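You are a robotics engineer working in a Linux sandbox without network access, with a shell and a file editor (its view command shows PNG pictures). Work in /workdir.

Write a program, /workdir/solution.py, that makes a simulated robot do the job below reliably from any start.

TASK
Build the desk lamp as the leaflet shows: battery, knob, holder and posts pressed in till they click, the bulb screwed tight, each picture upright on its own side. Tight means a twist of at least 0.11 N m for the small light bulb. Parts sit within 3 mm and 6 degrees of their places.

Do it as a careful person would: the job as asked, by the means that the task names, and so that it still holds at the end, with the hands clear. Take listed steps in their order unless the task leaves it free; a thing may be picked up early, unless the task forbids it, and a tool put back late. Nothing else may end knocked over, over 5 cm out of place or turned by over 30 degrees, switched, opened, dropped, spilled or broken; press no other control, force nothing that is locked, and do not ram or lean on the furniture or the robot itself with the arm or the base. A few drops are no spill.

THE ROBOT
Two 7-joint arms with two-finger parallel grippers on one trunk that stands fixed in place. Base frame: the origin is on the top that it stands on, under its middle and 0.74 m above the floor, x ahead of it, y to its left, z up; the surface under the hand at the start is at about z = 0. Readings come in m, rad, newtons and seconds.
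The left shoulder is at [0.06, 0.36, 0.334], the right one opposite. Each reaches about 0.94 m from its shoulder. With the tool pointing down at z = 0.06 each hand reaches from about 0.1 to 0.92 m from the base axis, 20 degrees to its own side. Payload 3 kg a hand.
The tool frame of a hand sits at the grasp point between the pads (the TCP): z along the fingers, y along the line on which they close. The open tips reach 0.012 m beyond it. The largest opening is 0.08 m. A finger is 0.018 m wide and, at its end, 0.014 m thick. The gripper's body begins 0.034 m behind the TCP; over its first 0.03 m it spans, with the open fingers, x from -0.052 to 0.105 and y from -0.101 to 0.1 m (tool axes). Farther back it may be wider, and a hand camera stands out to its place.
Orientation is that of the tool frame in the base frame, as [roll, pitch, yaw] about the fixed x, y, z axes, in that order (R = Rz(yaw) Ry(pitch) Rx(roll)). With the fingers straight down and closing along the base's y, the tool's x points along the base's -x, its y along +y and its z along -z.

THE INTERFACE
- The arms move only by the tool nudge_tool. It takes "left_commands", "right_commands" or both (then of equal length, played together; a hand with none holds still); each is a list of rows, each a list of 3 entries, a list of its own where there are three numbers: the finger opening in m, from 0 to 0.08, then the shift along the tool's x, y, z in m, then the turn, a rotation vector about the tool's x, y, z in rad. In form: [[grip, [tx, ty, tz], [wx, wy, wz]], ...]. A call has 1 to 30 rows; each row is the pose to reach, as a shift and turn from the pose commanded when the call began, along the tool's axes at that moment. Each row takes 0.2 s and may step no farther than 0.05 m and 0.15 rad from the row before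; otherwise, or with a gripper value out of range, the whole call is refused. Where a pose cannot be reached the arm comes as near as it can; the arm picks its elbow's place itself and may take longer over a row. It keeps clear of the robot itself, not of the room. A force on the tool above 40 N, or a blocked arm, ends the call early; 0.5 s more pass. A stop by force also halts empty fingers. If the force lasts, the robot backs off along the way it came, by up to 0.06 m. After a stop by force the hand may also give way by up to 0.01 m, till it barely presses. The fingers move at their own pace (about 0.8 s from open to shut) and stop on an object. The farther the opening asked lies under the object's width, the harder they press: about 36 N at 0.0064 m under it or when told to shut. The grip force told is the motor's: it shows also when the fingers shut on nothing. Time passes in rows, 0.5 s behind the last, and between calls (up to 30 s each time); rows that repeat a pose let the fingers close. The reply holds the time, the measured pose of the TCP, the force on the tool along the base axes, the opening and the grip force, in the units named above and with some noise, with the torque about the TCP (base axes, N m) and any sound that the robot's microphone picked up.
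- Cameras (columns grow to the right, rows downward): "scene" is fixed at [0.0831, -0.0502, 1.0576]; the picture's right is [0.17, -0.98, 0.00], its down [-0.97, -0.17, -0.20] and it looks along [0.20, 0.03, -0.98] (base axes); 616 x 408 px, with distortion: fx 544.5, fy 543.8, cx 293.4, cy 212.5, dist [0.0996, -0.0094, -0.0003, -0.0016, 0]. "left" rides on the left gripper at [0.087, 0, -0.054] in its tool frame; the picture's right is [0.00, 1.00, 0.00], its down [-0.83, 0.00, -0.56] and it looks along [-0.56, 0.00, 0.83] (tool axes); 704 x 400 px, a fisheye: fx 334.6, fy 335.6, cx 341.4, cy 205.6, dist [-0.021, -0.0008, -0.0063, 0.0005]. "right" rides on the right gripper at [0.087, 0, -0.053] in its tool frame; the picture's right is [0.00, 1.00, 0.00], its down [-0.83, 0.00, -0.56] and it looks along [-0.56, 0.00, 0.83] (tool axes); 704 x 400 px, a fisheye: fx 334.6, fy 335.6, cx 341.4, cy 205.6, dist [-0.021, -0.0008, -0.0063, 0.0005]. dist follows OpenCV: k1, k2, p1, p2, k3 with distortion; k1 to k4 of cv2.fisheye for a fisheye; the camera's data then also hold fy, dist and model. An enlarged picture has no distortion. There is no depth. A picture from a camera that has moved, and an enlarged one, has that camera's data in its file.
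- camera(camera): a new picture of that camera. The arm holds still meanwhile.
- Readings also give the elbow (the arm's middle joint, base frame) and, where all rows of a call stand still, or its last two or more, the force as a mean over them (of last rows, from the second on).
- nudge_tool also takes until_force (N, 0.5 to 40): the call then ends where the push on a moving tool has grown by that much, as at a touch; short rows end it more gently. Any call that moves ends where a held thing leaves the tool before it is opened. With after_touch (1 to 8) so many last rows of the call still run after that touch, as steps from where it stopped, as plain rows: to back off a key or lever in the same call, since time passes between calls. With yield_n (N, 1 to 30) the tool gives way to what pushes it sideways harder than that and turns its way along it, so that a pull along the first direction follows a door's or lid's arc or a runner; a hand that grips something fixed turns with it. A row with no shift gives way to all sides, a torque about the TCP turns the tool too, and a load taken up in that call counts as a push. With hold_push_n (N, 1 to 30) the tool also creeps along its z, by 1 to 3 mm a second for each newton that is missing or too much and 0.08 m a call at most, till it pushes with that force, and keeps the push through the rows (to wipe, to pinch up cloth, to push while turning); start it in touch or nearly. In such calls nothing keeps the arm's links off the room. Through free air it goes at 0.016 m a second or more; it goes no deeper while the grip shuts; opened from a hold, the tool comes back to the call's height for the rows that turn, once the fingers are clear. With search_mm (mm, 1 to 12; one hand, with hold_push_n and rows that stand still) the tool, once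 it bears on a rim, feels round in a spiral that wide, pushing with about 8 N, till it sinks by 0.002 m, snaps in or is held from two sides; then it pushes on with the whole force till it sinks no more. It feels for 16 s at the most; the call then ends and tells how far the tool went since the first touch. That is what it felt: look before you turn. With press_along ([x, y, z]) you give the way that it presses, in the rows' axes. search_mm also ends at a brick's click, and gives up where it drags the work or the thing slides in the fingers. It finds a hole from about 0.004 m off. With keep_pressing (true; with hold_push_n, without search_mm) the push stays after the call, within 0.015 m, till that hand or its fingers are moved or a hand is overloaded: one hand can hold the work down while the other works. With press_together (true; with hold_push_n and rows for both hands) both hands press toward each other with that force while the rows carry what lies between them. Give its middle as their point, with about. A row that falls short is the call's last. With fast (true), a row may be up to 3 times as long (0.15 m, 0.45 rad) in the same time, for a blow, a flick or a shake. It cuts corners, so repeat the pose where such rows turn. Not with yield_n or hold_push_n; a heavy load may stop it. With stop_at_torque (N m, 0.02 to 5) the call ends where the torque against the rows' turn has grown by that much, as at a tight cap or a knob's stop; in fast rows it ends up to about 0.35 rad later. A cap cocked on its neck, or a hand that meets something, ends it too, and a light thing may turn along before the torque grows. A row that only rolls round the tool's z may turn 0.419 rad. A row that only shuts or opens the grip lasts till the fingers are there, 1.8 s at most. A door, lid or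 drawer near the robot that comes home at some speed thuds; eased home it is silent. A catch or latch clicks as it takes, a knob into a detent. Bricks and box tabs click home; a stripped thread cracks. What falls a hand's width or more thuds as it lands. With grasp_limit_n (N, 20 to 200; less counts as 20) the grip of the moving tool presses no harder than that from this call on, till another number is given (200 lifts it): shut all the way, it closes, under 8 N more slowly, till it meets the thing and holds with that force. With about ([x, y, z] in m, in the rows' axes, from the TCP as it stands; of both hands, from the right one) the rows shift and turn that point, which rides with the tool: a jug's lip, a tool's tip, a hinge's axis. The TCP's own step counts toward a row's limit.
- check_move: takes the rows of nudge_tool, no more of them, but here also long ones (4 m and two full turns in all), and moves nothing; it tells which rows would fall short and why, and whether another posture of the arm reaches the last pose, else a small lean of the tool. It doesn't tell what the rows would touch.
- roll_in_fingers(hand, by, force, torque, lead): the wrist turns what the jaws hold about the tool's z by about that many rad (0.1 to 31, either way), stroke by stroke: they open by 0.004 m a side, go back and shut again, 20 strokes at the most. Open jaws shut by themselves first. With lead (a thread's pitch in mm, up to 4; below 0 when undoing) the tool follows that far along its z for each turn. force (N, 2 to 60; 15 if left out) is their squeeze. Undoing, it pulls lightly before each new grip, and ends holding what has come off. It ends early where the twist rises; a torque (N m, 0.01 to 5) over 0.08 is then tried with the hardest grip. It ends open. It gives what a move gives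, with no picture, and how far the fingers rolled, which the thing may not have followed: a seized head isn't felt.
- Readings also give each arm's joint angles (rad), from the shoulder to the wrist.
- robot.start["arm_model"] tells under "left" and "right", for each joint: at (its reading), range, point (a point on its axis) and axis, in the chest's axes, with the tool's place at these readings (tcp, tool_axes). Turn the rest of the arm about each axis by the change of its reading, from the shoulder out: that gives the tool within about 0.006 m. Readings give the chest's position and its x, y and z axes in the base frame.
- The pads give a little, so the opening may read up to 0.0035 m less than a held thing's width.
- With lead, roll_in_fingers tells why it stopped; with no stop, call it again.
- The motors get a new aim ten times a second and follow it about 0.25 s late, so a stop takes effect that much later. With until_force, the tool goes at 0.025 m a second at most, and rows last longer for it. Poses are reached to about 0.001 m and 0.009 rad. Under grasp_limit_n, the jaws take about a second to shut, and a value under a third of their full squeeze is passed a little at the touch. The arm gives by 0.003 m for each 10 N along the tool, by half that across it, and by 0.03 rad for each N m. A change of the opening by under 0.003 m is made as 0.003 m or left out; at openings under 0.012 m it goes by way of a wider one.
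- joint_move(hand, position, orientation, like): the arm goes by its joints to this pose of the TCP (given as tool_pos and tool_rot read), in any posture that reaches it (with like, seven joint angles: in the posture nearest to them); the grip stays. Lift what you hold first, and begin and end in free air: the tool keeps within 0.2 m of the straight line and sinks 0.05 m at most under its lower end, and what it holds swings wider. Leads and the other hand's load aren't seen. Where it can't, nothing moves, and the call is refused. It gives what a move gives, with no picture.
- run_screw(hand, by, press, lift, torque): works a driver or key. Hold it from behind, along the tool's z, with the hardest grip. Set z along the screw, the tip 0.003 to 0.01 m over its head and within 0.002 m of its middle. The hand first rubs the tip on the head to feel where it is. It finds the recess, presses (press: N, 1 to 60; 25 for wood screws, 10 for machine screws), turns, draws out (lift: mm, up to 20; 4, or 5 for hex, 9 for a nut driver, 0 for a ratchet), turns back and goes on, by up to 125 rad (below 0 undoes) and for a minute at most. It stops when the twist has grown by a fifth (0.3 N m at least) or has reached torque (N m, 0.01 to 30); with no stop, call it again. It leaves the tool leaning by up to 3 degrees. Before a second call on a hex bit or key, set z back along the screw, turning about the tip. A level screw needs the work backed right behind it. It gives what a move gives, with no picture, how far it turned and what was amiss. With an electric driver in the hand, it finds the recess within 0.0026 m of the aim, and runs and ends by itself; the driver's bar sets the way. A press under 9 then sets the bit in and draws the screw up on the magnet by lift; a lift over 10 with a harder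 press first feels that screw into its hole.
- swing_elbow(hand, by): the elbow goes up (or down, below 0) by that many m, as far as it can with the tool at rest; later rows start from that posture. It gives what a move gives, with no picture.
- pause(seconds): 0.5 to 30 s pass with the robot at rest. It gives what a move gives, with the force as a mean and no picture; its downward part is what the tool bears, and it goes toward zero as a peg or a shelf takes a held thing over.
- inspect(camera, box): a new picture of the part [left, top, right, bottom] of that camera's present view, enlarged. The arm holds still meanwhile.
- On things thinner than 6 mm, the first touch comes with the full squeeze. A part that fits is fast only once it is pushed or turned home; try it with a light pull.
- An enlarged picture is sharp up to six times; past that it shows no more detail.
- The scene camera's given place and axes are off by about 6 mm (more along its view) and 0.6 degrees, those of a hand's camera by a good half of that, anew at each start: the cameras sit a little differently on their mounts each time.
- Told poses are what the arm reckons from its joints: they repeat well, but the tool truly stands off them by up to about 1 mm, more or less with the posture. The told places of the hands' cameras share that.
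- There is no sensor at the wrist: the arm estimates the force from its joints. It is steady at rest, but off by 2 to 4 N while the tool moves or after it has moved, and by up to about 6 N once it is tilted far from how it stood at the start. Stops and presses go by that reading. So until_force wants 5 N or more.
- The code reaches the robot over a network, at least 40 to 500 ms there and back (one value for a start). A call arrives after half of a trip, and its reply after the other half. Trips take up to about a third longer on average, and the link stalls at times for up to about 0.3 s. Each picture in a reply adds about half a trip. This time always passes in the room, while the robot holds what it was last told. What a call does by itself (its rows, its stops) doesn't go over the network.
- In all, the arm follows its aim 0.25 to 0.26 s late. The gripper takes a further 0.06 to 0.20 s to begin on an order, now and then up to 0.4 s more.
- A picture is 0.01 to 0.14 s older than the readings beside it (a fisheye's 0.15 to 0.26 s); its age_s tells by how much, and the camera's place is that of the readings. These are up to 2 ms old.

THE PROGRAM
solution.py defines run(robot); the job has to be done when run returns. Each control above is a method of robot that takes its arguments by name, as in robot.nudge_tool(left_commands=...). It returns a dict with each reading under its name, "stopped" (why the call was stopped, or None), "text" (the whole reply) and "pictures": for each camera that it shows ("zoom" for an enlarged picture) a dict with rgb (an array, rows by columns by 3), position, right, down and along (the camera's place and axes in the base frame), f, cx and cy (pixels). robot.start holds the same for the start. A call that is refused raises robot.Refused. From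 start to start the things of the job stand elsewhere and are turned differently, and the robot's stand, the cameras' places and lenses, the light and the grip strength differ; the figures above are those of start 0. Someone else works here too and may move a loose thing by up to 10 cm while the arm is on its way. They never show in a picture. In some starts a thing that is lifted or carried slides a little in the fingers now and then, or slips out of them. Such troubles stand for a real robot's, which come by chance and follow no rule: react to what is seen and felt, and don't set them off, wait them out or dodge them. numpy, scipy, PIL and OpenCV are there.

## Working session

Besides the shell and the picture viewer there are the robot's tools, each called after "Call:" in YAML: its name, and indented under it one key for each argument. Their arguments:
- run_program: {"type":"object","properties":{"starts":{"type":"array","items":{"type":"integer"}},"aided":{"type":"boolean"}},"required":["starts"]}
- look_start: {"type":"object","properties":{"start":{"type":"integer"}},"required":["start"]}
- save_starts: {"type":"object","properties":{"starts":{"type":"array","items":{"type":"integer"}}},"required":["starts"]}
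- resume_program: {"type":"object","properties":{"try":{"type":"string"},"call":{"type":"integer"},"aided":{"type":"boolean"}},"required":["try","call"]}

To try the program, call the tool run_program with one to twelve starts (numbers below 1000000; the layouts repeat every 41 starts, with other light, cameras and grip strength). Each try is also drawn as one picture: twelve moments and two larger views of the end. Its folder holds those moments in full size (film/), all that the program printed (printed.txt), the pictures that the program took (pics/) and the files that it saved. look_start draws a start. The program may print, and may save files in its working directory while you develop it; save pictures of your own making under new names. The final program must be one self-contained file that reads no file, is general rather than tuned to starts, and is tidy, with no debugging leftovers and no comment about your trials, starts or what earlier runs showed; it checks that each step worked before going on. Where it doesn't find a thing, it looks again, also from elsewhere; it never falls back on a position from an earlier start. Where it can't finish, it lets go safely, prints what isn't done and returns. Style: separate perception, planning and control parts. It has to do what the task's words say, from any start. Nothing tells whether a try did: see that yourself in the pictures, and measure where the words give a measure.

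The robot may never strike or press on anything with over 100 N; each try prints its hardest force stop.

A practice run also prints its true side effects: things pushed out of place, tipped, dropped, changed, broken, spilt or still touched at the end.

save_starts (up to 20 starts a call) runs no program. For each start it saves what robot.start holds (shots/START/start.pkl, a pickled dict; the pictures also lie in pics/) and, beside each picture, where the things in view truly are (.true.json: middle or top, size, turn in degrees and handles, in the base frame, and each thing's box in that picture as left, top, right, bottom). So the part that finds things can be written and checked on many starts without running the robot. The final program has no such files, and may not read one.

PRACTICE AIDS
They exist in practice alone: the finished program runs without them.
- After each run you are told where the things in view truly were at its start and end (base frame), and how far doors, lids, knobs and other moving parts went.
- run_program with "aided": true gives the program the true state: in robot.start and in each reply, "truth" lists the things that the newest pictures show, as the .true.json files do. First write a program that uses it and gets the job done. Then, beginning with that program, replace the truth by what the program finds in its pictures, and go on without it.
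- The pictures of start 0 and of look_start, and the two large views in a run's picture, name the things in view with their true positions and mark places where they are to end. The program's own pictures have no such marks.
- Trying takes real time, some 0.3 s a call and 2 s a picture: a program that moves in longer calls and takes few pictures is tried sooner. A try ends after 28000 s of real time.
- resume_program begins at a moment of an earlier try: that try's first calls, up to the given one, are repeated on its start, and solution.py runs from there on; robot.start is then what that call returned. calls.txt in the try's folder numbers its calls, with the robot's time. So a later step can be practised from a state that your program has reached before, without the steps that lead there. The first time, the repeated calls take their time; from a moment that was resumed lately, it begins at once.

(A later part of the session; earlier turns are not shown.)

Call:
run_program:
  starts: [20,21,22,23,24,25,26,27,28,29,30,31]
  aided: false

```text
start 20: the program ran to its end; ended at 1457 s after 781 calls; force stops 0; side effects: none; picture: runs/038_start20/film.png
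truly, at the start (base frame, m): lamp base middle [0.345, 0.006, 0.018], turned -78.0 degrees; green tree panel middle [0.361, 0.421, 0.059], turned -68.0 degrees; blue rocket panel middle [0.422, 0.269, 0.059], turned -68.0 degrees; yellow star panel middle [0.453, 0.193, 0.059], turned -68.0 degrees; red heart panel middle [0.389, 0.344, 0.059], turned -68.0 degrees; lamp roof middle [0.132, 0.17, 0.012], turned 59.0 degrees; corner post middle [0.419, -0.128, 0.072], turned -73.0 degrees; corner post middle [0.434, -0.178, 0.072], turned -73.0 degrees; corner post middle [0.449, -0.227, 0.072], turned -73.0 degrees; corner post middle [0.464, -0.277, 0.072], turned -73.0 degrees; bulb holder middle [0.235, -0.118, 0.014], turned 34.0 degrees; small light bulb middle [0.278, -0.401, 0.014], turned -50.0 degrees; lamp battery middle [0.203, 0.058, 0.009], turned -177.0 degrees; dimmer knob middle [0.24, -0.225, 0.009], turned 142.0 degrees; lamp parts stand middle [0.408, -0.213, 0.009], turned -73.0 degrees; lamp leaflet middle [0.641, -0.065, 0.133], turned -92.0 degrees
truly, at the end (base frame, m): lamp base middle [0.344, 0.006, 0.018], turned -77.0 degrees; green tree panel middle [0.413, 0.022, 0.075], turned -77.0 degrees; blue rocket panel middle [0.365, 0.052, 0.075], turned -167.0 degrees; yellow star panel middle [0.383, -0.026, 0.075], turned -167.0 degrees; red heart panel middle [0.335, 0.003, 0.075], turned -77.0 degrees; lamp roof middle [0.374, 0.013, 0.142], turned 104.0 degrees; corner post middle [0.403, 0.061, 0.074], turned 13.0 degrees; corner post middle [0.422, -0.017, 0.074], turned 103.0 degrees; corner post middle [0.325, 0.043, 0.074], turned -167.0 degrees; corner post middle [0.344, -0.035, 0.074], turned -77.0 degrees; bulb holder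 middle [0.374, 0.013, 0.028], turned -80.0 degrees; small light bulb middle [0.374, 0.013, 0.061], turned -151.0 degrees; lamp battery middle [0.282, 0.017, 0.029], turned -76.0 degrees; dimmer knob middle [0.296, -0.042, 0.033], turned -174.0 degrees
The lamp is built.

start 21: the program ran to its end; ended at 1820 s after 1004 calls; force stops 0; side effects: none; picture: runs/038_start21/film.png
truly, at the start (base frame, m): lamp base middle [0.337, 0.121, 0.018], turned -87.0 degrees; green tree panel middle [0.448, 0.506, 0.059], turned -92.0 degrees; blue rocket panel middle [0.443, 0.342, 0.059], turned -92.0 degrees; yellow star panel middle [0.441, 0.26, 0.059], turned -92.0 degrees; red heart panel middle [0.443, 0.424, 0.059], turned -92.0 degrees; lamp roof middle [0.211, 0.33, 0.012], turned -164.0 degrees; corner post middle [0.311, -0.086, 0.072], turned -88.0 degrees; corner post middle [0.313, -0.138, 0.072], turned -88.0 degrees; corner post middle [0.315, -0.19, 0.072], turned -88.0 degrees; corner post middle [0.317, -0.242, 0.072], turned -88.0 degrees; bulb holder middle [0.471, 0.142, 0.014], turned -7.0 degrees; small light bulb middle [0.202, -0.037, 0.014], turned 141.0 degrees; lamp battery middle [0.162, -0.096, 0.009], turned 94.0 degrees; dimmer knob middle [0.18, -0.004, 0.009], turned 128.0 degrees; lamp leaflet middle [0.621, 0.171, 0.133], turned -90.0 degrees; lamp parts stand middle [0.279, -0.166, 0.009], turned -88.0 degrees
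truly, at the end (base frame, m): lamp base middle [0.335, 0.121, 0.018], turned -89.0 degrees; green tree panel middle [0.405, 0.121, 0.075], turned -89.0 degrees; blue rocket panel middle [0.364, 0.161, 0.075], turned -179.0 degrees; yellow star panel middle [0.365, 0.081, 0.075], turned -179.0 degrees; red heart panel middle [0.325, 0.12, 0.075], turned 91.0 degrees; lamp roof middle [0.365, 0.121, 0.142], turned 1.0 degrees; corner post middle [0.405, 0.161, 0.074], turned -89.0 degrees; corner post middle [0.405, 0.081, 0.074], turned -89.0 degrees; corner post middle [0.325, 0.161, 0.074], turned 1.0 degrees; corner post middle [0.325, 0.081, 0.074], turned -89.0 degrees; bulb holder middle [0.365, 0.121, 0.028], turned -93.0 degrees; small light bulb middle [0.365, 0.121, 0.062], turned 37.0 degrees; lamp battery middle [0.277, 0.145, 0.029], turned -90.0 degrees; dimmer knob middle [0.277, 0.084, 0.033], turned 29.0 degrees
The lamp is built.

start 22: the program ran to its end; ended at 1336 s after 735 calls; force stops 0; side effects: none; picture: runs/038_start22/film.png
truly, at the start (base frame, m): lamp base middle [0.448, 0.043, 0.018], turned 171.0 degrees; green tree panel middle [0.444, 0.459, 0.059], turned -90.0 degrees; blue rocket panel middle [0.445, 0.295, 0.059], turned -90.0 degrees; yellow star panel middle [0.445, 0.213, 0.059], turned -90.0 degrees; red heart panel middle [0.442, 0.377, 0.059], turned -90.0 degrees; lamp roof middle [0.204, 0.267, 0.012], turned 16.0 degrees; corner post middle [0.34, -0.153, 0.072], turned -107.0 degrees; corner post middle [0.325, -0.203, 0.072], turned -107.0 degrees; corner post middle [0.31, -0.253, 0.072], turned -107.0 degrees; corner post middle [0.295, -0.302, 0.072], turned -107.0 degrees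; bulb holder middle [0.291, 0.059, 0.014], turned 124.0 degrees; small light bulb middle [0.47, -0.213, 0.014], turned -27.0 degrees; lamp battery middle [0.32, -0.052, 0.009], turned -107.0 degrees; dimmer knob middle [0.589, -0.25, 0.009], turned -138.0 degrees; lamp leaflet middle [0.655, 0.044, 0.133], turned -92.0 degrees; panel stand middle [0.443, 0.336, 0.01], turned -90.0 degrees
truly, at the end (base frame, m): lamp base middle [0.449, 0.042, 0.018], turned 166.0 degrees; green tree panel middle [0.433, -0.027, 0.075], turned -14.0 degrees; blue rocket panel middle [0.481, 0.003, 0.075], turned -104.0 degrees; yellow star panel middle [0.403, 0.022, 0.075], turned -104.0 degrees; red heart panel middle [0.452, 0.051, 0.075], turned -14.0 degrees; lamp roof middle [0.443, 0.012, 0.142], turned -14.0 degrees; corner post middle [0.471, -0.036, 0.074], turned -104.0 degrees; corner post middle [0.394, -0.016, 0.074], turned -14.0 degrees; corner post middle [0.491, 0.042, 0.074], turned -104.0 degrees; corner post middle [0.413, 0.061, 0.074], turned -104.0 degrees; bulb holder middle [0.442, 0.013, 0.028], turned -18.0 degrees; small light bulb middle [0.442, 0.013, 0.061], turned 153.0 degrees; lamp battery middle [0.488, 0.092, 0.029], turned 166.0 degrees; dimmer knob middle [0.429, 0.107, 0.033], turned -61.0 degrees
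The lamp is built.

start 23: the program ran to its end; ended at 1412 s after 808 calls; force stops 0; side effects: none; picture: runs/038_start23/film.png
truly, at the start (base frame, m): lamp base middle [0.261, 0.096, 0.018], turned 79.0 degrees; green tree panel middle [0.492, 0.463, 0.059], turned -99.0 degrees; blue rocket panel middle [0.467, 0.301, 0.059], turned -99.0 degrees; yellow star panel middle [0.455, 0.22, 0.059], turned -99.0 degrees; red heart panel middle [0.477, 0.382, 0.059], turned -99.0 degrees; lamp roof middle [0.266, 0.309, 0.012], turned -70.0 degrees; corner post middle [0.387, -0.1, 0.072], turned -95.0 degrees; corner post middle [0.382, -0.151, 0.072], turned -95.0 degrees; corner post middle [0.377, -0.203, 0.072], turned -95.0 degrees; corner post middle [0.372, -0.255, 0.072], turned -95.0 degrees; bulb holder middle [0.353, -0.019, 0.014], turned -145.0 degrees; small light bulb middle [0.476, 0.074, 0.014], turned -36.0 degrees; lamp battery middle [0.407, 0.094, 0.009], turned 97.0 degrees; dimmer knob middle [0.438, 0.022, 0.009], turned 96.0 degrees; lamp parts stand middle [0.345, -0.174, 0.009], turned -95.0 degrees; lamp leaflet middle [0.665, 0.06, 0.133], turned -92.0 degrees
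truly, at the end (base frame, m): lamp base middle [0.257, 0.095, 0.018], turned 78.0 degrees; green tree panel middle [0.189, 0.109, 0.075], turned 78.0 degrees; blue rocket panel middle [0.219, 0.061, 0.075], turned 168.0 degrees; yellow star panel middle [0.235, 0.14, 0.075], turned -12.0 degrees; red heart panel middle [0.267, 0.092, 0.075], turned -102.0 degrees; lamp roof middle [0.228, 0.1, 0.142], turned 168.0 degrees; corner post middle [0.18, 0.07, 0.074], turned 168.0 degrees; corner post middle [0.197, 0.148, 0.074], turned -102.0 degrees; corner post middle [0.259, 0.053, 0.074], turned -12.0 degrees; corner post middle [0.275, 0.132, 0.074], turned 168.0 degrees; bulb holder middle [0.228, 0.101, 0.028], turned -105.0 degrees; small light bulb middle [0.228, 0.101, 0.061], turned -23.0 degrees; lamp battery middle [0.308, 0.058, 0.029], turned 78.0 degrees; dimmer knob middle [0.321, 0.118, 0.033], turned 146.0 degrees
The lamp is built.

start 24: the program ran to its end; ended at 1385 s after 650 calls; force stops 0; side effects: none; picture: runs/038_start24/film.png
truly, at the start (base frame, m): lamp base middle [0.385, -0.024, 0.018], turned 176.0 degrees; green tree panel middle [0.214, 0.402, 0.059], turned -64.0 degrees; blue rocket panel middle [0.286, 0.255, 0.059], turned -64.0 degrees; yellow star panel middle [0.323, 0.181, 0.059], turned -64.0 degrees; red heart panel middle [0.248, 0.327, 0.059], turned -64.0 degrees; lamp roof middle [0.202, -0.029, 0.012], turned 11.0 degrees; corner post middle [0.408, -0.181, 0.072], turned -86.0 degrees; corner post middle [0.412, -0.233, 0.072], turned -86.0 degrees; corner post middle [0.416, -0.285, 0.072], turned -86.0 degrees; corner post middle [0.42, -0.337, 0.072], turned -86.0 degrees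; bulb holder middle [0.208, -0.306, 0.014], turned 146.0 degrees; small light bulb middle [0.211, -0.19, 0.014], turned -55.0 degrees; lamp battery middle [0.268, -0.442, 0.009], turned -58.0 degrees; dimmer knob middle [0.036, -0.238, 0.009], turned 48.0 degrees; lamp leaflet middle [0.568, -0.029, 0.133], turned -90.0 degrees; lamp parts stand middle [0.379, -0.262, 0.009], turned -86.0 degrees
truly, at the end (base frame, m): lamp base middle [0.383, -0.024, 0.018], turned 173.0 degrees; green tree panel middle [0.214, 0.402, 0.059], turned -64.0 degrees; blue rocket panel middle [0.286, 0.255, 0.059], turned -64.0 degrees; yellow star panel middle [0.323, 0.181, 0.059], turned -64.0 degrees; red heart panel middle [0.248, 0.327, 0.059], turned -64.0 degrees; lamp roof middle [0.202, -0.029, 0.012], turned 11.0 degrees; corner post middle [0.415, -0.099, 0.074], turned -96.0 degrees; corner post middle [0.335, -0.089, 0.074], turned -7.0 degrees; corner post middle [0.424, -0.019, 0.074], turned -96.0 degrees; corner post middle [0.345, -0.01, 0.074], turned 84.0 degrees; bulb holder middle [0.38, -0.054, 0.028], turned -100.0 degrees; small light bulb middle [0.38, -0.054, 0.061], turned -63.0 degrees; lamp battery middle [0.415, 0.031, 0.029], turned 173.0 degrees; dimmer knob middle [0.354, 0.037, 0.033], turned -117.0 degrees
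Stopped: the tree couldn't be fitted. Not fitted: tree, rocket, star, heart, roof.

start 25: the program ran to its end; ended at 1386 s after 821 calls; force stops 0; side effects: none; picture: runs/038_start25/film.png
truly, at the start (base frame, m): lamp base middle [0.386, 0.015, 0.018], turned 76.0 degrees; green tree panel middle [0.404, 0.404, 0.059], turned -82.0 degrees; blue rocket panel middle [0.426, 0.242, 0.059], turned -82.0 degrees; yellow star panel middle [0.437, 0.161, 0.059], turned -82.0 degrees; red heart panel middle [0.412, 0.323, 0.059], turned -82.0 degrees; lamp roof middle [0.163, 0.233, 0.012], turned 104.0 degrees; corner post middle [0.428, -0.207, 0.072], turned -97.0 degrees; corner post middle [0.422, -0.258, 0.072], turned -97.0 degrees; corner post middle [0.415, -0.31, 0.072], turned -97.0 degrees; corner post middle [0.408, -0.361, 0.072], turned -97.0 degrees; bulb holder middle [0.202, 0.047, 0.014], turned -51.0 degrees; small light bulb middle [0.191, -0.028, 0.014], turned 149.0 degrees; lamp battery middle [0.488, -0.122, 0.009], turned -42.0 degrees; dimmer knob middle [0.42, -0.137, 0.009], turned 47.0 degrees; lamp leaflet middle [0.661, 0.014, 0.133], turned -89.0 degrees; lamp parts stand middle [0.384, -0.28, 0.009], turned -97.0 degrees
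truly, at the end (base frame, m): lamp base middle [0.384, 0.013, 0.018], turned 76.0 degrees; green tree panel middle [0.316, 0.03, 0.075], turned -104.0 degrees; blue rocket panel middle [0.345, -0.017, 0.075], turned 166.0 degrees; yellow star panel middle [0.365, 0.059, 0.075], turned -14.0 degrees; red heart panel middle [0.394, 0.011, 0.075], turned -104.0 degrees; lamp roof middle [0.355, 0.02, 0.142], turned -104.0 degrees; corner post middle [0.306, -0.008, 0.074], turned -14.0 degrees; corner post middle [0.326, 0.069, 0.074], turned -104.0 degrees; corner post middle [0.384, -0.028, 0.074], turned -14.0 degrees; corner post middle [0.403, 0.05, 0.074], turned -105.0 degrees; small light bulb middle [0.355, 0.021, 0.061], turned 52.0 degrees; lamp battery middle [0.434, -0.025, 0.029], turned 76.0 degrees; dimmer knob middle [0.449, 0.034, 0.033], turned 61.0 degrees
The lamp is built.

start 26: the program ran to its end; ended at 1213 s after 769 calls; force stops 0; side effects: none; picture: runs/038_start26/film.png
truly, at the start (base frame, m): lamp base middle [0.392, 0.114, 0.018], turned -93.0 degrees; green tree panel middle [0.4, 0.516, 0.059], turned -81.0 degrees; blue rocket panel middle [0.426, 0.354, 0.059], turned -81.0 degrees; yellow star panel middle [0.44, 0.273, 0.059], turned -81.0 degrees; red heart panel middle [0.41, 0.434, 0.059], turned -81.0 degrees; lamp roof middle [0.259, 0.281, 0.012], turned 79.0 degrees; corner post middle [0.351, -0.101, 0.072], turned -113.0 degrees; corner post middle [0.331, -0.149, 0.072], turned -113.0 degrees; corner post middle [0.311, -0.197, 0.072], turned -113.0 degrees; corner post middle [0.291, -0.245, 0.072], turned -113.0 degrees; bulb holder middle [0.227, 0.158, 0.014], turned -39.0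 degrees; small light bulb middle [0.462, -0.296, 0.014], turned -160.0 degrees; lamp battery middle [0.196, 0.035, 0.009], turned 101.0 degrees; dimmer knob middle [0.437, -0.082, 0.009], turned 102.0 degrees; lamp leaflet middle [0.631, 0.199, 0.133], turned -100.0 degrees; panel stand middle [0.418, 0.394, 0.01], turned -81.0 degrees
truly, at the end (base frame, m): lamp base middle [0.39, 0.115, 0.018], turned -96.0 degrees; green tree panel middle [0.46, 0.108, 0.075], turned -96.0 degrees; blue rocket panel middle [0.425, 0.152, 0.075], turned 174.0 degrees; yellow star panel middle [0.416, 0.073, 0.075], turned 174.0 degrees; red heart panel middle [0.381, 0.116, 0.075], turned 84.0 degrees; lamp roof middle [0.42, 0.112, 0.142], turned 174.0 degrees; corner post middle [0.464, 0.148, 0.074], turned -96.0 degrees; corner post middle [0.456, 0.068, 0.074], turned -96.0 degrees; corner post middle [0.385, 0.156, 0.074], turned -6.0 degrees; corner post middle [0.376, 0.077, 0.074], turned -6.0 degrees; small light bulb middle [0.42, 0.112, 0.062], turned 172.0 degrees; lamp battery middle [0.336, 0.146, 0.029], turned -96.0 degrees; dimmer knob middle [0.329, 0.086, 0.033], turned 96.0 degrees
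The lamp is built.

start 27: the program ran to its end; ended at 1372 s after 763 calls; force stops 0; side effects: none; picture: runs/038_start27/film.png
truly, at the start (base frame, m): lamp base middle [0.183, -0.01, 0.018], turned 2.0 degrees; green tree panel middle [0.346, 0.421, 0.059], turned -72.0 degrees; blue rocket panel middle [0.397, 0.265, 0.059], turned -72.0 degrees; yellow star panel middle [0.422, 0.187, 0.059], turned -72.0 degrees; red heart panel middle [0.369, 0.342, 0.059], turned -72.0 degrees; lamp roof middle [0.225, 0.25, 0.012], turned 175.0 degrees; corner post middle [0.389, 0.002, 0.072], turned -95.0 degrees; corner post middle [0.384, -0.05, 0.072], turned -95.0 degrees; corner post middle [0.38, -0.102, 0.072], turned -95.0 degrees; corner post middle [0.376, -0.153, 0.072], turned -95.0 degrees; bulb holder middle [0.317, -0.303, 0.014], turned -3.0 degrees; small light bulb middle [0.512, -0.214, 0.014], turned -94.0 degrees; lamp battery middle [0.497, 0.063, 0.009], turned 134.0 degrees; dimmer knob middle [0.196, -0.201, 0.009], turned -34.0 degrees; lamp leaflet middle [0.644, 0.09, 0.133], turned -92.0 degrees; lamp parts stand middle [0.347, -0.073, 0.009], turned -95.0 degrees
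truly, at the end (base frame, m): lamp base middle [0.179, -0.01, 0.018], turned -1.0 degrees; green tree panel middle [0.181, 0.06, 0.075], turned -1.0 degrees; blue rocket panel middle [0.14, 0.021, 0.075], turned -91.0 degrees; yellow star panel middle [0.22, 0.019, 0.075], turned -91.0 degrees; red heart panel middle [0.179, -0.02, 0.075], turned -1.0 degrees; lamp roof middle [0.18, 0.021, 0.142], turned 179.0 degrees; corner post middle [0.14, 0.061, 0.074], turned 179.0 degrees; corner post middle [0.22, 0.059, 0.074], turned 179.0 degrees; corner post middle [0.139, -0.019, 0.074], turned -1.0 degrees; corner post middle [0.219, -0.02, 0.074], turned -91.0 degrees; small light bulb middle [0.18, 0.02, 0.061], turned -15.0 degrees; lamp battery middle [0.153, -0.067, 0.03], turned -1.0 degrees; dimmer knob middle [0.214, -0.068, 0.033], turned -91.0 degrees
The lamp is built.

start 28: the program ran to its end; ended at 824 s after 413 calls; force stops 0; side effects: none; picture: runs/038_start28/film.png
truly, at the start (base frame, m): lamp base middle [0.172, 0.04, 0.018], turned 52.0 degrees; green tree panel middle [0.391, 0.436, 0.059], turned -66.0 degrees; blue rocket panel middle [0.459, 0.287, 0.059], turned -66.0 degrees; yellow star panel middle [0.492, 0.212, 0.059], turned -66.0 degrees; red heart panel middle [0.422, 0.36, 0.059], turned -66.0 degrees; lamp roof middle [0.203, 0.25, 0.012], turned 173.0 degrees; corner post middle [0.441, -0.059, 0.072], turned -97.0 degrees; corner post middle [0.434, -0.111, 0.072], turned -97.0 degrees; corner post middle [0.428, -0.162, 0.072], turned -97.0 degrees; corner post middle [0.422, -0.214, 0.072], turned -97.0 degrees; bulb holder middle [0.368, 0.024, 0.014], turned 72.0 degrees; small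 light bulb middle [0.284, -0.25, 0.014], turned -21.0 degrees; lamp battery middle [0.335, -0.331, 0.009], turned 79.0 degrees; dimmer knob middle [0.526, -0.261, 0.009], turned 32.0 degrees; lamp leaflet middle [0.656, 0.093, 0.133], turned -91.0 degrees; panel stand middle [0.441, 0.323, 0.01], turned -66.0 degrees
truly, at the end (base frame, m): lamp base middle [0.17, 0.04, 0.018], turned 51.0 degrees; green tree panel middle [0.391, 0.436, 0.059], turned -66.0 degrees; blue rocket panel middle [0.459, 0.287, 0.059], turned -66.0 degrees; yellow star panel middle [0.492, 0.212, 0.059], turned -66.0 degrees; red heart panel middle [0.422, 0.36, 0.059], turned -66.0 degrees; lamp roof middle [0.203, 0.25, 0.012], turned 173.0 degrees; corner post middle [0.441, -0.059, 0.072], turned -97.0 degrees; corner post middle [0.434, -0.111, 0.072], turned -97.0 degrees; corner post middle [0.428, -0.162, 0.072], turned -97.0 degrees; corner post middle [0.422, -0.214, 0.072], turned -97.0 degrees; bulb holder middle [0.147, 0.059, 0.028], turned 144.0 degrees; small light bulb middle [0.284, -0.25, 0.014], turned -21.0 degrees; lamp battery middle [0.2, -0.016, 0.029], turned 51.0 degrees; dimmer knob middle [0.238, 0.032, 0.033], turned 171.0 degrees
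Stopped: the bulb couldn't be fitted. Not fitted: bulb, post 1, post 2, post 3, post 4, tree, rocket, star, heart, roof.

start 29: the program ran to its end; ended at 312 s after 104 calls; force stops 0; side effects: none; picture: runs/038_start29/film.png
truly, at the start (base frame, m): lamp base middle [0.222, -0.128, 0.018], turned 47.0 degrees; green tree panel middle [0.385, 0.298, 0.059], turned -75.0 degrees; blue rocket panel middle [0.427, 0.139, 0.059], turned -75.0 degrees; yellow star panel middle [0.448, 0.06, 0.059], turned -75.0 degrees; red heart panel middle [0.403, 0.218, 0.059], turned -75.0 degrees; lamp roof middle [0.17, 0.154, 0.012], turned 23.0 degrees; corner post middle [0.416, -0.272, 0.072], turned -90.0 degrees; corner post middle [0.416, -0.324, 0.072], turned -90.0 degrees; corner post middle [0.416, -0.376, 0.072], turned -90.0 degrees; corner post middle [0.416, -0.428, 0.072], turned -90.0 degrees; bulb holder middle [0.601, -0.266, 0.014], turned 106.0 degrees; small light bulb middle [0.255, -0.445, 0.014], turned -46.0 degrees; lamp battery middle [0.517, -0.419, 0.009], turned 7.0 degrees; dimmer knob middle [0.235, -0.333, 0.009], turned -35.0 degrees; lamp leaflet middle [0.633, -0.009, 0.133], turned -90.0 degrees; lamp parts stand middle [0.381, -0.35, 0.009], turned -90.0 degrees
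truly, at the end (base frame, m): lamp base middle [0.222, -0.128, 0.018], turned 47.0 degrees; green tree panel middle [0.385, 0.298, 0.059], turned -75.0 degrees; blue rocket panel middle [0.427, 0.139, 0.059], turned -75.0 degrees; yellow star panel middle [0.448, 0.06, 0.059], turned -75.0 degrees; red heart panel middle [0.403, 0.218, 0.059], turned -75.0 degrees; lamp roof middle [0.17, 0.154, 0.012], turned 23.0 degrees; corner post middle [0.416, -0.272, 0.072], turned -90.0 degrees; corner post middle [0.416, -0.324, 0.072], turned -90.0 degrees; corner post middle [0.416, -0.376, 0.072], turned -90.0 degrees; corner post middle [0.416, -0.428, 0.072], turned -90.0 degrees; bulb holder middle [0.601, -0.266, 0.014], turned 106.0 degrees; small light bulb middle [0.255, -0.445, 0.014], turned -46.0 degrees; lamp battery middle [0.517, -0.419, 0.009], turned 7.0 degrees; dimmer knob middle [0.235, -0.333, 0.009], turned -35.0 degrees
Stopped: the battery couldn't be fitted. Not fitted: battery, knob, holder, bulb, post 1, post 2, post 3, post 4, tree, rocket, star, heart, roof.

start 30: the program ran to its end; ended at 1182 s after 739 calls; force stops 0; side effects: none; picture: runs/038_start30/film.png
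truly, at the start (base frame, m): lamp base middle [0.348, 0.05, 0.018], turned -88.0 degrees; green tree panel middle [0.408, 0.478, 0.059], turned -83.0 degrees; blue rocket panel middle [0.427, 0.315, 0.059], turned -83.0 degrees; yellow star panel middle [0.436, 0.233, 0.059], turned -83.0 degrees; red heart panel middle [0.415, 0.396, 0.059], turned -83.0 degrees; lamp roof middle [0.272, 0.337, 0.012], turned -41.0 degrees; corner post middle [0.505, -0.065, 0.072], turned -93.0 degrees; corner post middle [0.502, -0.117, 0.072], turned -93.0 degrees; corner post middle [0.5, -0.169, 0.072], turned -93.0 degrees; corner post middle [0.497, -0.221, 0.072], turned -93.0 degrees; bulb holder middle [0.209, 0.048, 0.014], turned -122.0 degrees; small light bulb middle [0.478, -0.297, 0.014], turned -177.0 degrees; lamp battery middle [0.504, 0.072, 0.009], turned 162.0 degrees; dimmer knob middle [0.326, -0.292, 0.009], turned -27.0 degrees; lamp leaflet middle [0.651, 0.16, 0.133], turned -91.0 degrees; panel stand middle [0.421, 0.355, 0.01], turned -83.0 degrees
truly, at the end (base frame, m): lamp base middle [0.347, 0.053, 0.018], turned -88.0 degrees; green tree panel middle [0.416, 0.056, 0.075], turned -88.0 degrees; blue rocket panel middle [0.376, 0.094, 0.075], turned -178.0 degrees; yellow star panel middle [0.378, 0.015, 0.075], turned -178.0 degrees; red heart panel middle [0.337, 0.053, 0.075], turned -88.0 degrees; lamp roof middle [0.377, 0.054, 0.142], turned 1.0 degrees; corner post middle [0.415, 0.096, 0.074], turned 2.0 degrees; corner post middle [0.418, 0.016, 0.074], turned -88.0 degrees; corner post middle [0.335, 0.093, 0.074], turned -178.0 degrees; corner post middle [0.338, 0.013, 0.074], turned -178.0 degrees; bulb holder middle [0.377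, 0.054, 0.028], turned -91.0 degrees; small light bulb middle [0.377, 0.054, 0.061], turned -162.0 degrees; lamp battery middle [0.288, 0.076, 0.029], turned -87.0 degrees; dimmer knob middle [0.29, 0.015, 0.033], turned 64.0 degrees
The lamp is built.

start 31: the program ran to its end; ended at 1277 s after 768 calls; force stops 0; side effects: none; picture: runs/038_start31/film.png
truly, at the start (base frame, m): lamp base middle [0.375, 0.012, 0.018], turned -63.0 degrees; green tree panel middle [0.388, 0.423, 0.059], turned -86.0 degrees; blue rocket panel middle [0.401, 0.26, 0.059], turned -86.0 degrees; yellow star panel middle [0.407, 0.178, 0.059], turned -86.0 degrees; red heart panel middle [0.392, 0.341, 0.059], turned -86.0 degrees; lamp roof middle [0.121, 0.182, 0.012], turned 35.0 degrees; corner post middle [0.316, -0.156, 0.072], turned -89.0 degrees; corner post middle [0.317, -0.208, 0.072], turned -89.0 degrees; corner post middle [0.318, -0.26, 0.072], turned -89.0 degrees; corner post middle [0.32, -0.312, 0.072], turned -89.0 degrees; bulb holder middle [0.503, -0.251, 0.014], turned -135.0 degrees; small light bulb middle [0.371, -0.466, 0.014], turned -70.0 degrees; lamp battery middle [0.384, -0.16, 0.009], turned 76.0 degrees; dimmer knob middle [0.385, -0.358, 0.009], turned 163.0 degrees; lamp leaflet middle [0.659, 0.061, 0.133], turned -89.0 degrees; lamp parts stand middle [0.283, -0.234, 0.009], turned -89.0 degrees
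truly, at the end (base frame, m): lamp base middle [0.372, 0.012, 0.018], turned -66.0 degrees; green tree panel middle [0.436, 0.041, 0.075], turned -65.0 degrees; blue rocket panel middle [0.383, 0.061, 0.075], turned -156.0 degrees; yellow star panel middle [0.415, -0.012, 0.075], turned -156.0 degrees; red heart panel middle [0.363, 0.008, 0.075], turned -65.0 degrees; lamp roof middle [0.4, 0.024, 0.142], turned 114.0 degrees; corner post middle [0.419, 0.078, 0.074], turned -66.0 degrees; corner post middle [0.452, 0.005, 0.074], turned 114.0 degrees; corner post middle [0.346, 0.045, 0.074], turned -65.0 degrees; corner post middle [0.379, -0.028, 0.074], turned -65.0 degrees; bulb holder middle [0.399, 0.025, 0.028], turned -159.0 degrees; lamp battery middle [0.309, 0.011, 0.029], turned -66.0 degrees; dimmer knob middle [0.334, -0.044, 0.033], turned -90.0 degrees
The lamp is built.
```

```bash
cd /workdir; for s in 20 21 22 23 24 25 26 27 28 29 30 31; do echo "## $s"; awk '/^ *[0-9]+ +[0-9.]+ /{c=$1} /^=====/{p=$2} /^Setback|study|^Error|^Stopped/{ if ($0 !~ /fit [0-9]+ /) print c, p, $0}' runs/038_start$s/log.txt | cut -c1-200; tail -1 runs/038_start$s/log.txt; done
```

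```text
## 20
===== end after call 781 cpu 109 real 1486
## 21
183 knob      study score 0.93 at [399.68 -30.66   8.25] z axis [ 0. -0.  1.] 5s
371 bulb Setback: the bulb slipped out of the fingers
393 bulb      study score 0.84 at [30.59 76.55 14.11] z axis [0.17 0.95 0.26] 2s
455 bulb      study score 0.79 at [435.21 -35.28  14.11] z axis [0.27 0.93 0.26] 5s
===== end after call 1004 cpu 283 real 1973
## 22
===== end after call 735 cpu 101 real 1422
## 23
765 roof Setback: the base isn't where it was
===== end after call 808 cpu 135 real 1563
## 24
170 knob      study score 0.91 at [217.17 115.72   8.25] z axis [0. 0. 1.] 5s
605 tree Setback: there is no way on with the tree
620 tree Setback: there is no way on with the tree
634 tree Setback: there is no way on with the tree
648 tree Setback: there is no way on with the tree
648 tree Stopped: the tree couldn't be fitted. Not fitted: tree, rocket, star, heart, roof.
===== end after call 650 cpu 261 real 1538
## 25
===== end after call 821 cpu 113 real 1495
## 26
723 roof Setback: the base isn't where it was
===== end after call 769 cpu 126 real 1397
## 27
===== end after call 763 cpu 120 real 1471
## 28
80 battery Setback: the battery slipped out of the fingers
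134 battery      study score 0.70 at [ 365.26 -334.86   13.25] z axis [ 0.58 -0.82  0.  ] 6s
365 bulb Setback: there is no way on with the bulb
381 bulb Setback: there is no way on with the bulb
396 bulb Setback: there is no way on with the bulb
411 bulb Setback: there is no way on with the bulb
411 bulb Stopped: the bulb couldn't be fitted. Not fitted: bulb, post 1, post 2, post 3, post 4, tree, rocket, star, heart, roof.
===== end after call 413 cpu 285 real 1114
## 29
83 battery Setback: there is no way on with the battery
90 battery Setback: there is no way on with the battery
96 battery Setback: there is no way on with the battery
102 battery Setback: there is no way on with the battery
102 battery Stopped: the battery couldn't be fitted. Not fitted: battery, knob, holder, bulb, post 1, post 2, post 3, post 4, tree, rocket, star, heart, roof.
===== end after call 104 cpu 156 real 580
## 30
===== end after call 739 cpu 109 real 1338
## 31
===== end after call 768 cpu 108 real 1397
```

View /workdir/runs/038_start24/film.png

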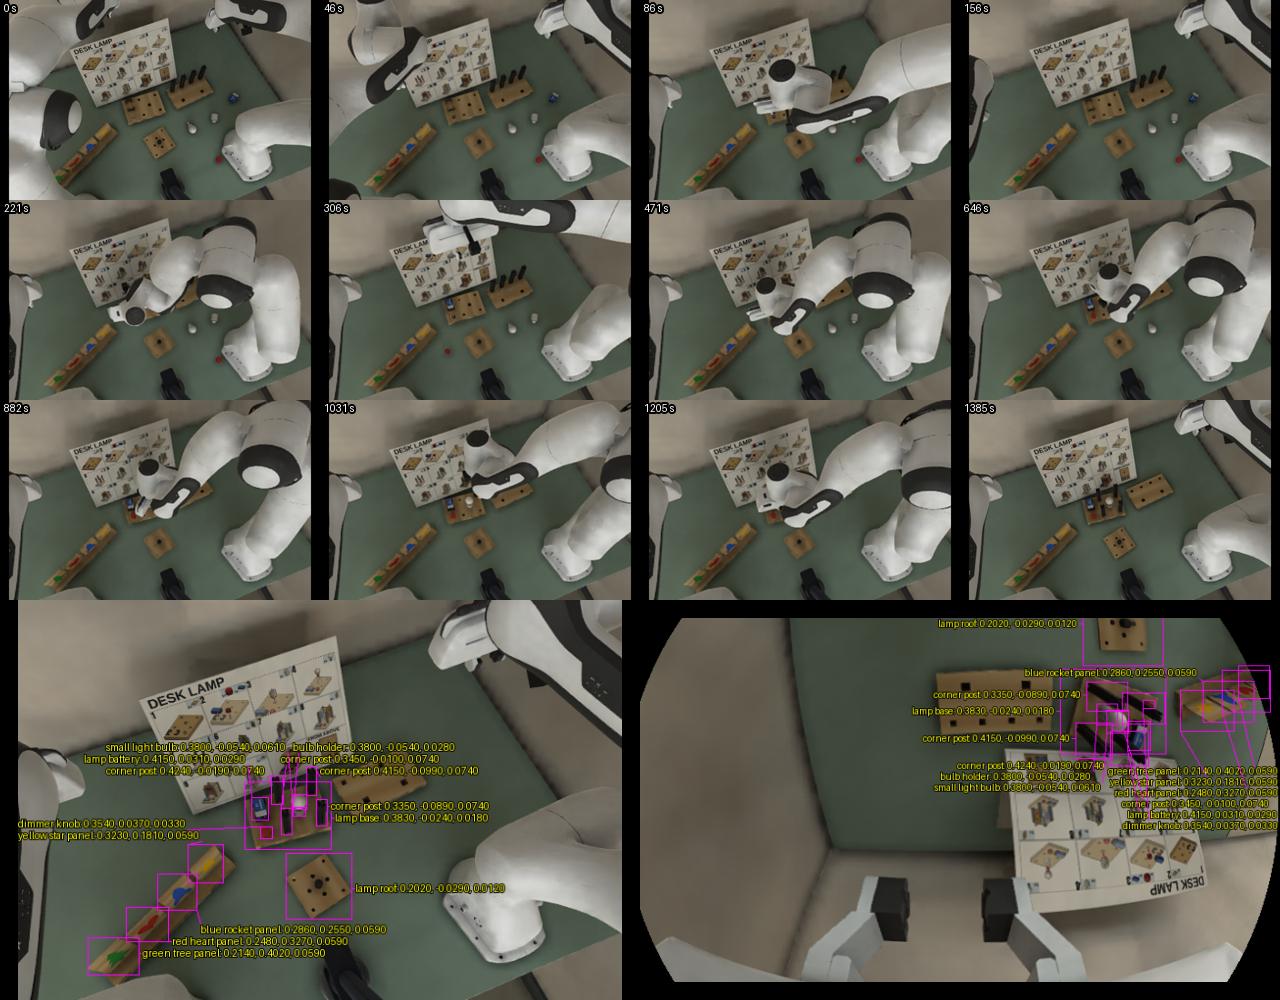

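```bash
cd /workdir/dev; cat t_plan.py; cat t_lost.py; cat exlib.py | head -60
```

```text
import pickle,json,sys,time
for _f in ['p0_geo','p1_shapes','p2_kit','p3_vision','p4_find','p5_plan','p6_moves']: exec(open(f'/workdir/dev/{_f}.py').read())
np.set_printoptions(precision=2,suppress=True,linewidth=170)
def tpose(t,z=0): return flat_pose(*t['centre'][:2],math.radians(t['yaw']),z)
def make(s,rng):
    st=pickle.load(open(f'/workdir/shots/{s}/start.pkl','rb')); T={}
    for c in ('scene','left','right'):
        for t in json.load(open(f'/workdir/shots/{s}/pics/000_{c}.true.json'))['things']: T[t['name']+(str(t['centre']) if 'post' in t['name'] else '')]=t
    import os
    f=f'/workdir/runs/008_start{s}/views.pkl'
    if os.path.exists(f): T.update(pickle.load(open(f,'rb'))[1])
    C={h:Chain(st,h) for h in HANDS}; W=World([c.shoulder for c in C.values()])
    def add(n,S,key,rest=np.eye(4),yaw=None):
        if key not in T: print('missing',key,end=' '); return
        t=T[key]; P=turn(z=math.radians(t['yaw']) if yaw is None else yaw)@rest
        W.put(n,Thing(S,shift(*(np.array(t['centre'])-apply(P,S.middle))[:2])@P))
    add('base',BASE,'lamp base'); add('stand',STAND,'lamp parts stand'); add('battery',BATTERY,'lamp battery'); add('knob',KNOB,'dimmer knob'); add('roof',ROOF,'lamp roof')
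    add('holder',HOLDER,'bulb holder',STANCES[HOLDER][0],rng.uniform(0,6.28)); add('bulb',BULB,'small light bulb',STANCES[BULB][0],rng.uniform(0,6.28))
    if 'stand' in W.things:
        for n,p in zip(POST_NAMES,STAND_PLACES): W.put(n,Thing(POST,W.things['stand'].pose@shift(*np.array(p)*MM)),'stand')
    else:
        for n,t in zip(POST_NAMES,[t for k,t in T.items() if 'post' in k]): W.put(n,Thing(POST,tpose(t,.018)),'stand')
    ps={n:t for n in PANELS for k,t in T.items() if n in k}
    for n,t in ps.items(): W.put(n,Thing(PANELS[n],tpose(t,.004)),'rack')
    if len(ps)==4: W.put('rack',Thing(RACK,flat_pose(*np.mean([t['centre'][:2] for t in ps.values()],0),math.radians(t['yaw']))))
    t=T['lamp leaflet']; W.put('leaflet',Thing(LEAFLET,tpose(t)@shift(0,-.093,.006)@turn(x=math.pi/3)))
    return W,Tactics(Planner(W,C))
if __name__=='__main__':
  for s in eval(sys.argv[1]):
    W,K=make(s,np.random.default_rng(s)); line=[]; t0=time.time()
    for part in STEPS:
        if part.name not in W.things: continue
        fin=K.final_grasps(part); txt=part.name[:6]+':'
        for it in range(3):
            c=K.pick(part,W.things[part.name].pose,fin); r,ch=c.reach,c.changes
            if r is None:
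                sh=K.shove(part)
                if sh is None: txt+='NOPICK'; break
                txt+='PUSH%s%s'%(sh[0],(sh[2][:2]*1e3).round()); W.move(sh[0],shift(*sh[2])@W.things[sh[0]].pose); fin=K.final_grasps(part); continue
            txt+='%s%.1f'%(r.hand[0],r.cost)+('/%d°'%math.degrees(lean_of(r.tool@FINGERS_DOWN)) if lean_of(r.tool@FINGERS_DOWN)>.05 else '')
            W.take(part.name); h,g=r.hand,r.grasp
            if ch==2:
                p=K.resting_place(part,h,g,fin)
                if p is None: txt+='NOREST'; break
                W.put(part.name,Thing(part.shape,p.pose)); txt+='_'; continue
            if ch==1:
                m=K.meeting(part,h,g,fin)
                if m is None: txt+='NOMEET'; break
                txt+='(z%d,%.2f,%.1f)'%(g.pose[2,3]*1e3,m[1].tool[2,3],m[0].cost+m[1].cost); h,g=m[1].hand,m[1].grasp
            se=cheapest(K.seatings(part,h,[g])); txt+='>%.1f'%se.cost; break
        W.put(part.name,Thing(part.shape,W.things['base'].pose@part.seats[0]),'base'); line.append(txt)
    print(s,' '.join(line),'%.0fs'%(time.time()-t0),flush=True)
import sys,glob,time
args=sys.argv[1:]
sys.argv=['x']; exec(open('dw.py').read().split("if __name__")[0])
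for f in sorted(sum([glob.glob('/workdir/runs/'+a) for a in args],[])):
    W,K=state(f); name=pickle.load(open(f,'rb'))['part']; part=PART[name]
    if name not in W.things: print(f[14:],'not found'); continue
    t=W.things[name]; t0=time.time(); fin=K.final_grasps(part); c=K.pick(part,t.pose,fin); t1=time.time()
    s=K.snatch(part); t2=time.time(); d=K.dragging(part); t3=time.time()
    print(f[14:],'mid',t.middle*1e3,'z',t.pose[:3,2],'| fin',{h:len(v) for h,v in fin.items()},'pick',c.reach and (c.reach.hand,round(c.cost,1),c.changes,c.reach.grasp.width),'%.0fs'%(t1-t0),
      '| snatch',s and (s.hand,s.grasp.width,round(s.cost,1)),'%.0fs'%(t2-t1),'| drag',d and (d[0].hand,(d[1]*1e3).round()),'%.0fs'%(t3-t2),flush=True)
import numpy as np, math, json, pickle
from scipy.spatial.transform import Rotation as Rot
def Rm(rpy): return Rot.from_euler('xyz',rpy).as_matrix()
def rpy(R): return [float(a) for a in Rot.from_matrix(R).as_euler('xyz')]
def Rz(a): return Rot.from_rotvec([0,0,a]).as_matrix()
def Ry(a): return Rot.from_rotvec([0,a,0]).as_matrix()
def Rx(a): return Rot.from_rotvec([a,0,0]).as_matrix()
DOWN=np.diag([-1.,1,-1])
class X:
    def __init__(s,robot):
        s.r=robot; s.last=robot.start; s.g={'left':.08,'right':.08}
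    def pose(s,h): return np.array(s.last[h+'_tool_pos']),Rm(s.last[h+'_tool_rot'])
    def go(s,h,p,R=None,g=None,step=.045,**kw):
        if g is not None: s.g[h]=g
        p0,R0=s.pose(h)
        if R is None: R=R0
        d=R0.T@(np.array(p)-p0); w=Rot.from_matrix(R0.T@R).as_rotvec()
        n=max(1,math.ceil(np.linalg.norm(d)/step),math.ceil(np.linalg.norm(w)/.14))
        m=min(n,30)
        rows=[[s.g[h],(d*(i+1)/n).tolist(),(w*(i+1)/n).tolist()] for i in range(m)]
        s.last=s.r.nudge_tool(**{h+'_commands':rows},**kw)
        if n>30 and not s.last['stopped']: return s.go(h,p,R,g,step,**kw)
        p1,R1=s.pose(h)
        print('go',h,np.round(p,4),'err',np.round((p1-p)*1000,1),round(Rot.from_matrix(R1.T@R).magnitude(),4),s.last['stopped'],s.last['clock'],list(s.last['pictures']))
        return s.last
    def look(s,h,target,R,dist):
        cam=np.array([.087,0,-.054]); al=np.array([-.56,0,.828])
        return s.go(h,np.array(target)-R@(cam+al*dist),R)
    def zoom(s,h,target,half,name):
        import cv2
        p,R=s.pose(h)
        cam=p+R@np.array([.087,0,-.054]); A=np.array([[0,1,0],[-.828,0,-.561],[-.561,0,.828]])@R.T
        v=A@(np.array(target)-cam); r=np.hypot(v[0],v[1]); th=math.atan2(r,v[2])
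        u=341.4+334.6*th*v[0]/max(r,1e-9); w=205.6+335.6*th*v[1]/max(r,1e-9)
        k=334.6*half/np.linalg.norm(v)
        box=[max(0,int(u-k)),max(0,int(w-k)),min(704,int(u+k)),min(400,int(w+k))]
        rr=s.r.inspect(camera=h,box=box); z=rr['pictures']['zoom']
        cv2.imwrite(name+'.png',z['rgb'][...,::-1]); z=dict(z); z['tool']=(p,R); z['truth']=rr.get('truth'); pickle.dump(z,open(name+'.pkl','wb'))
        return z
```

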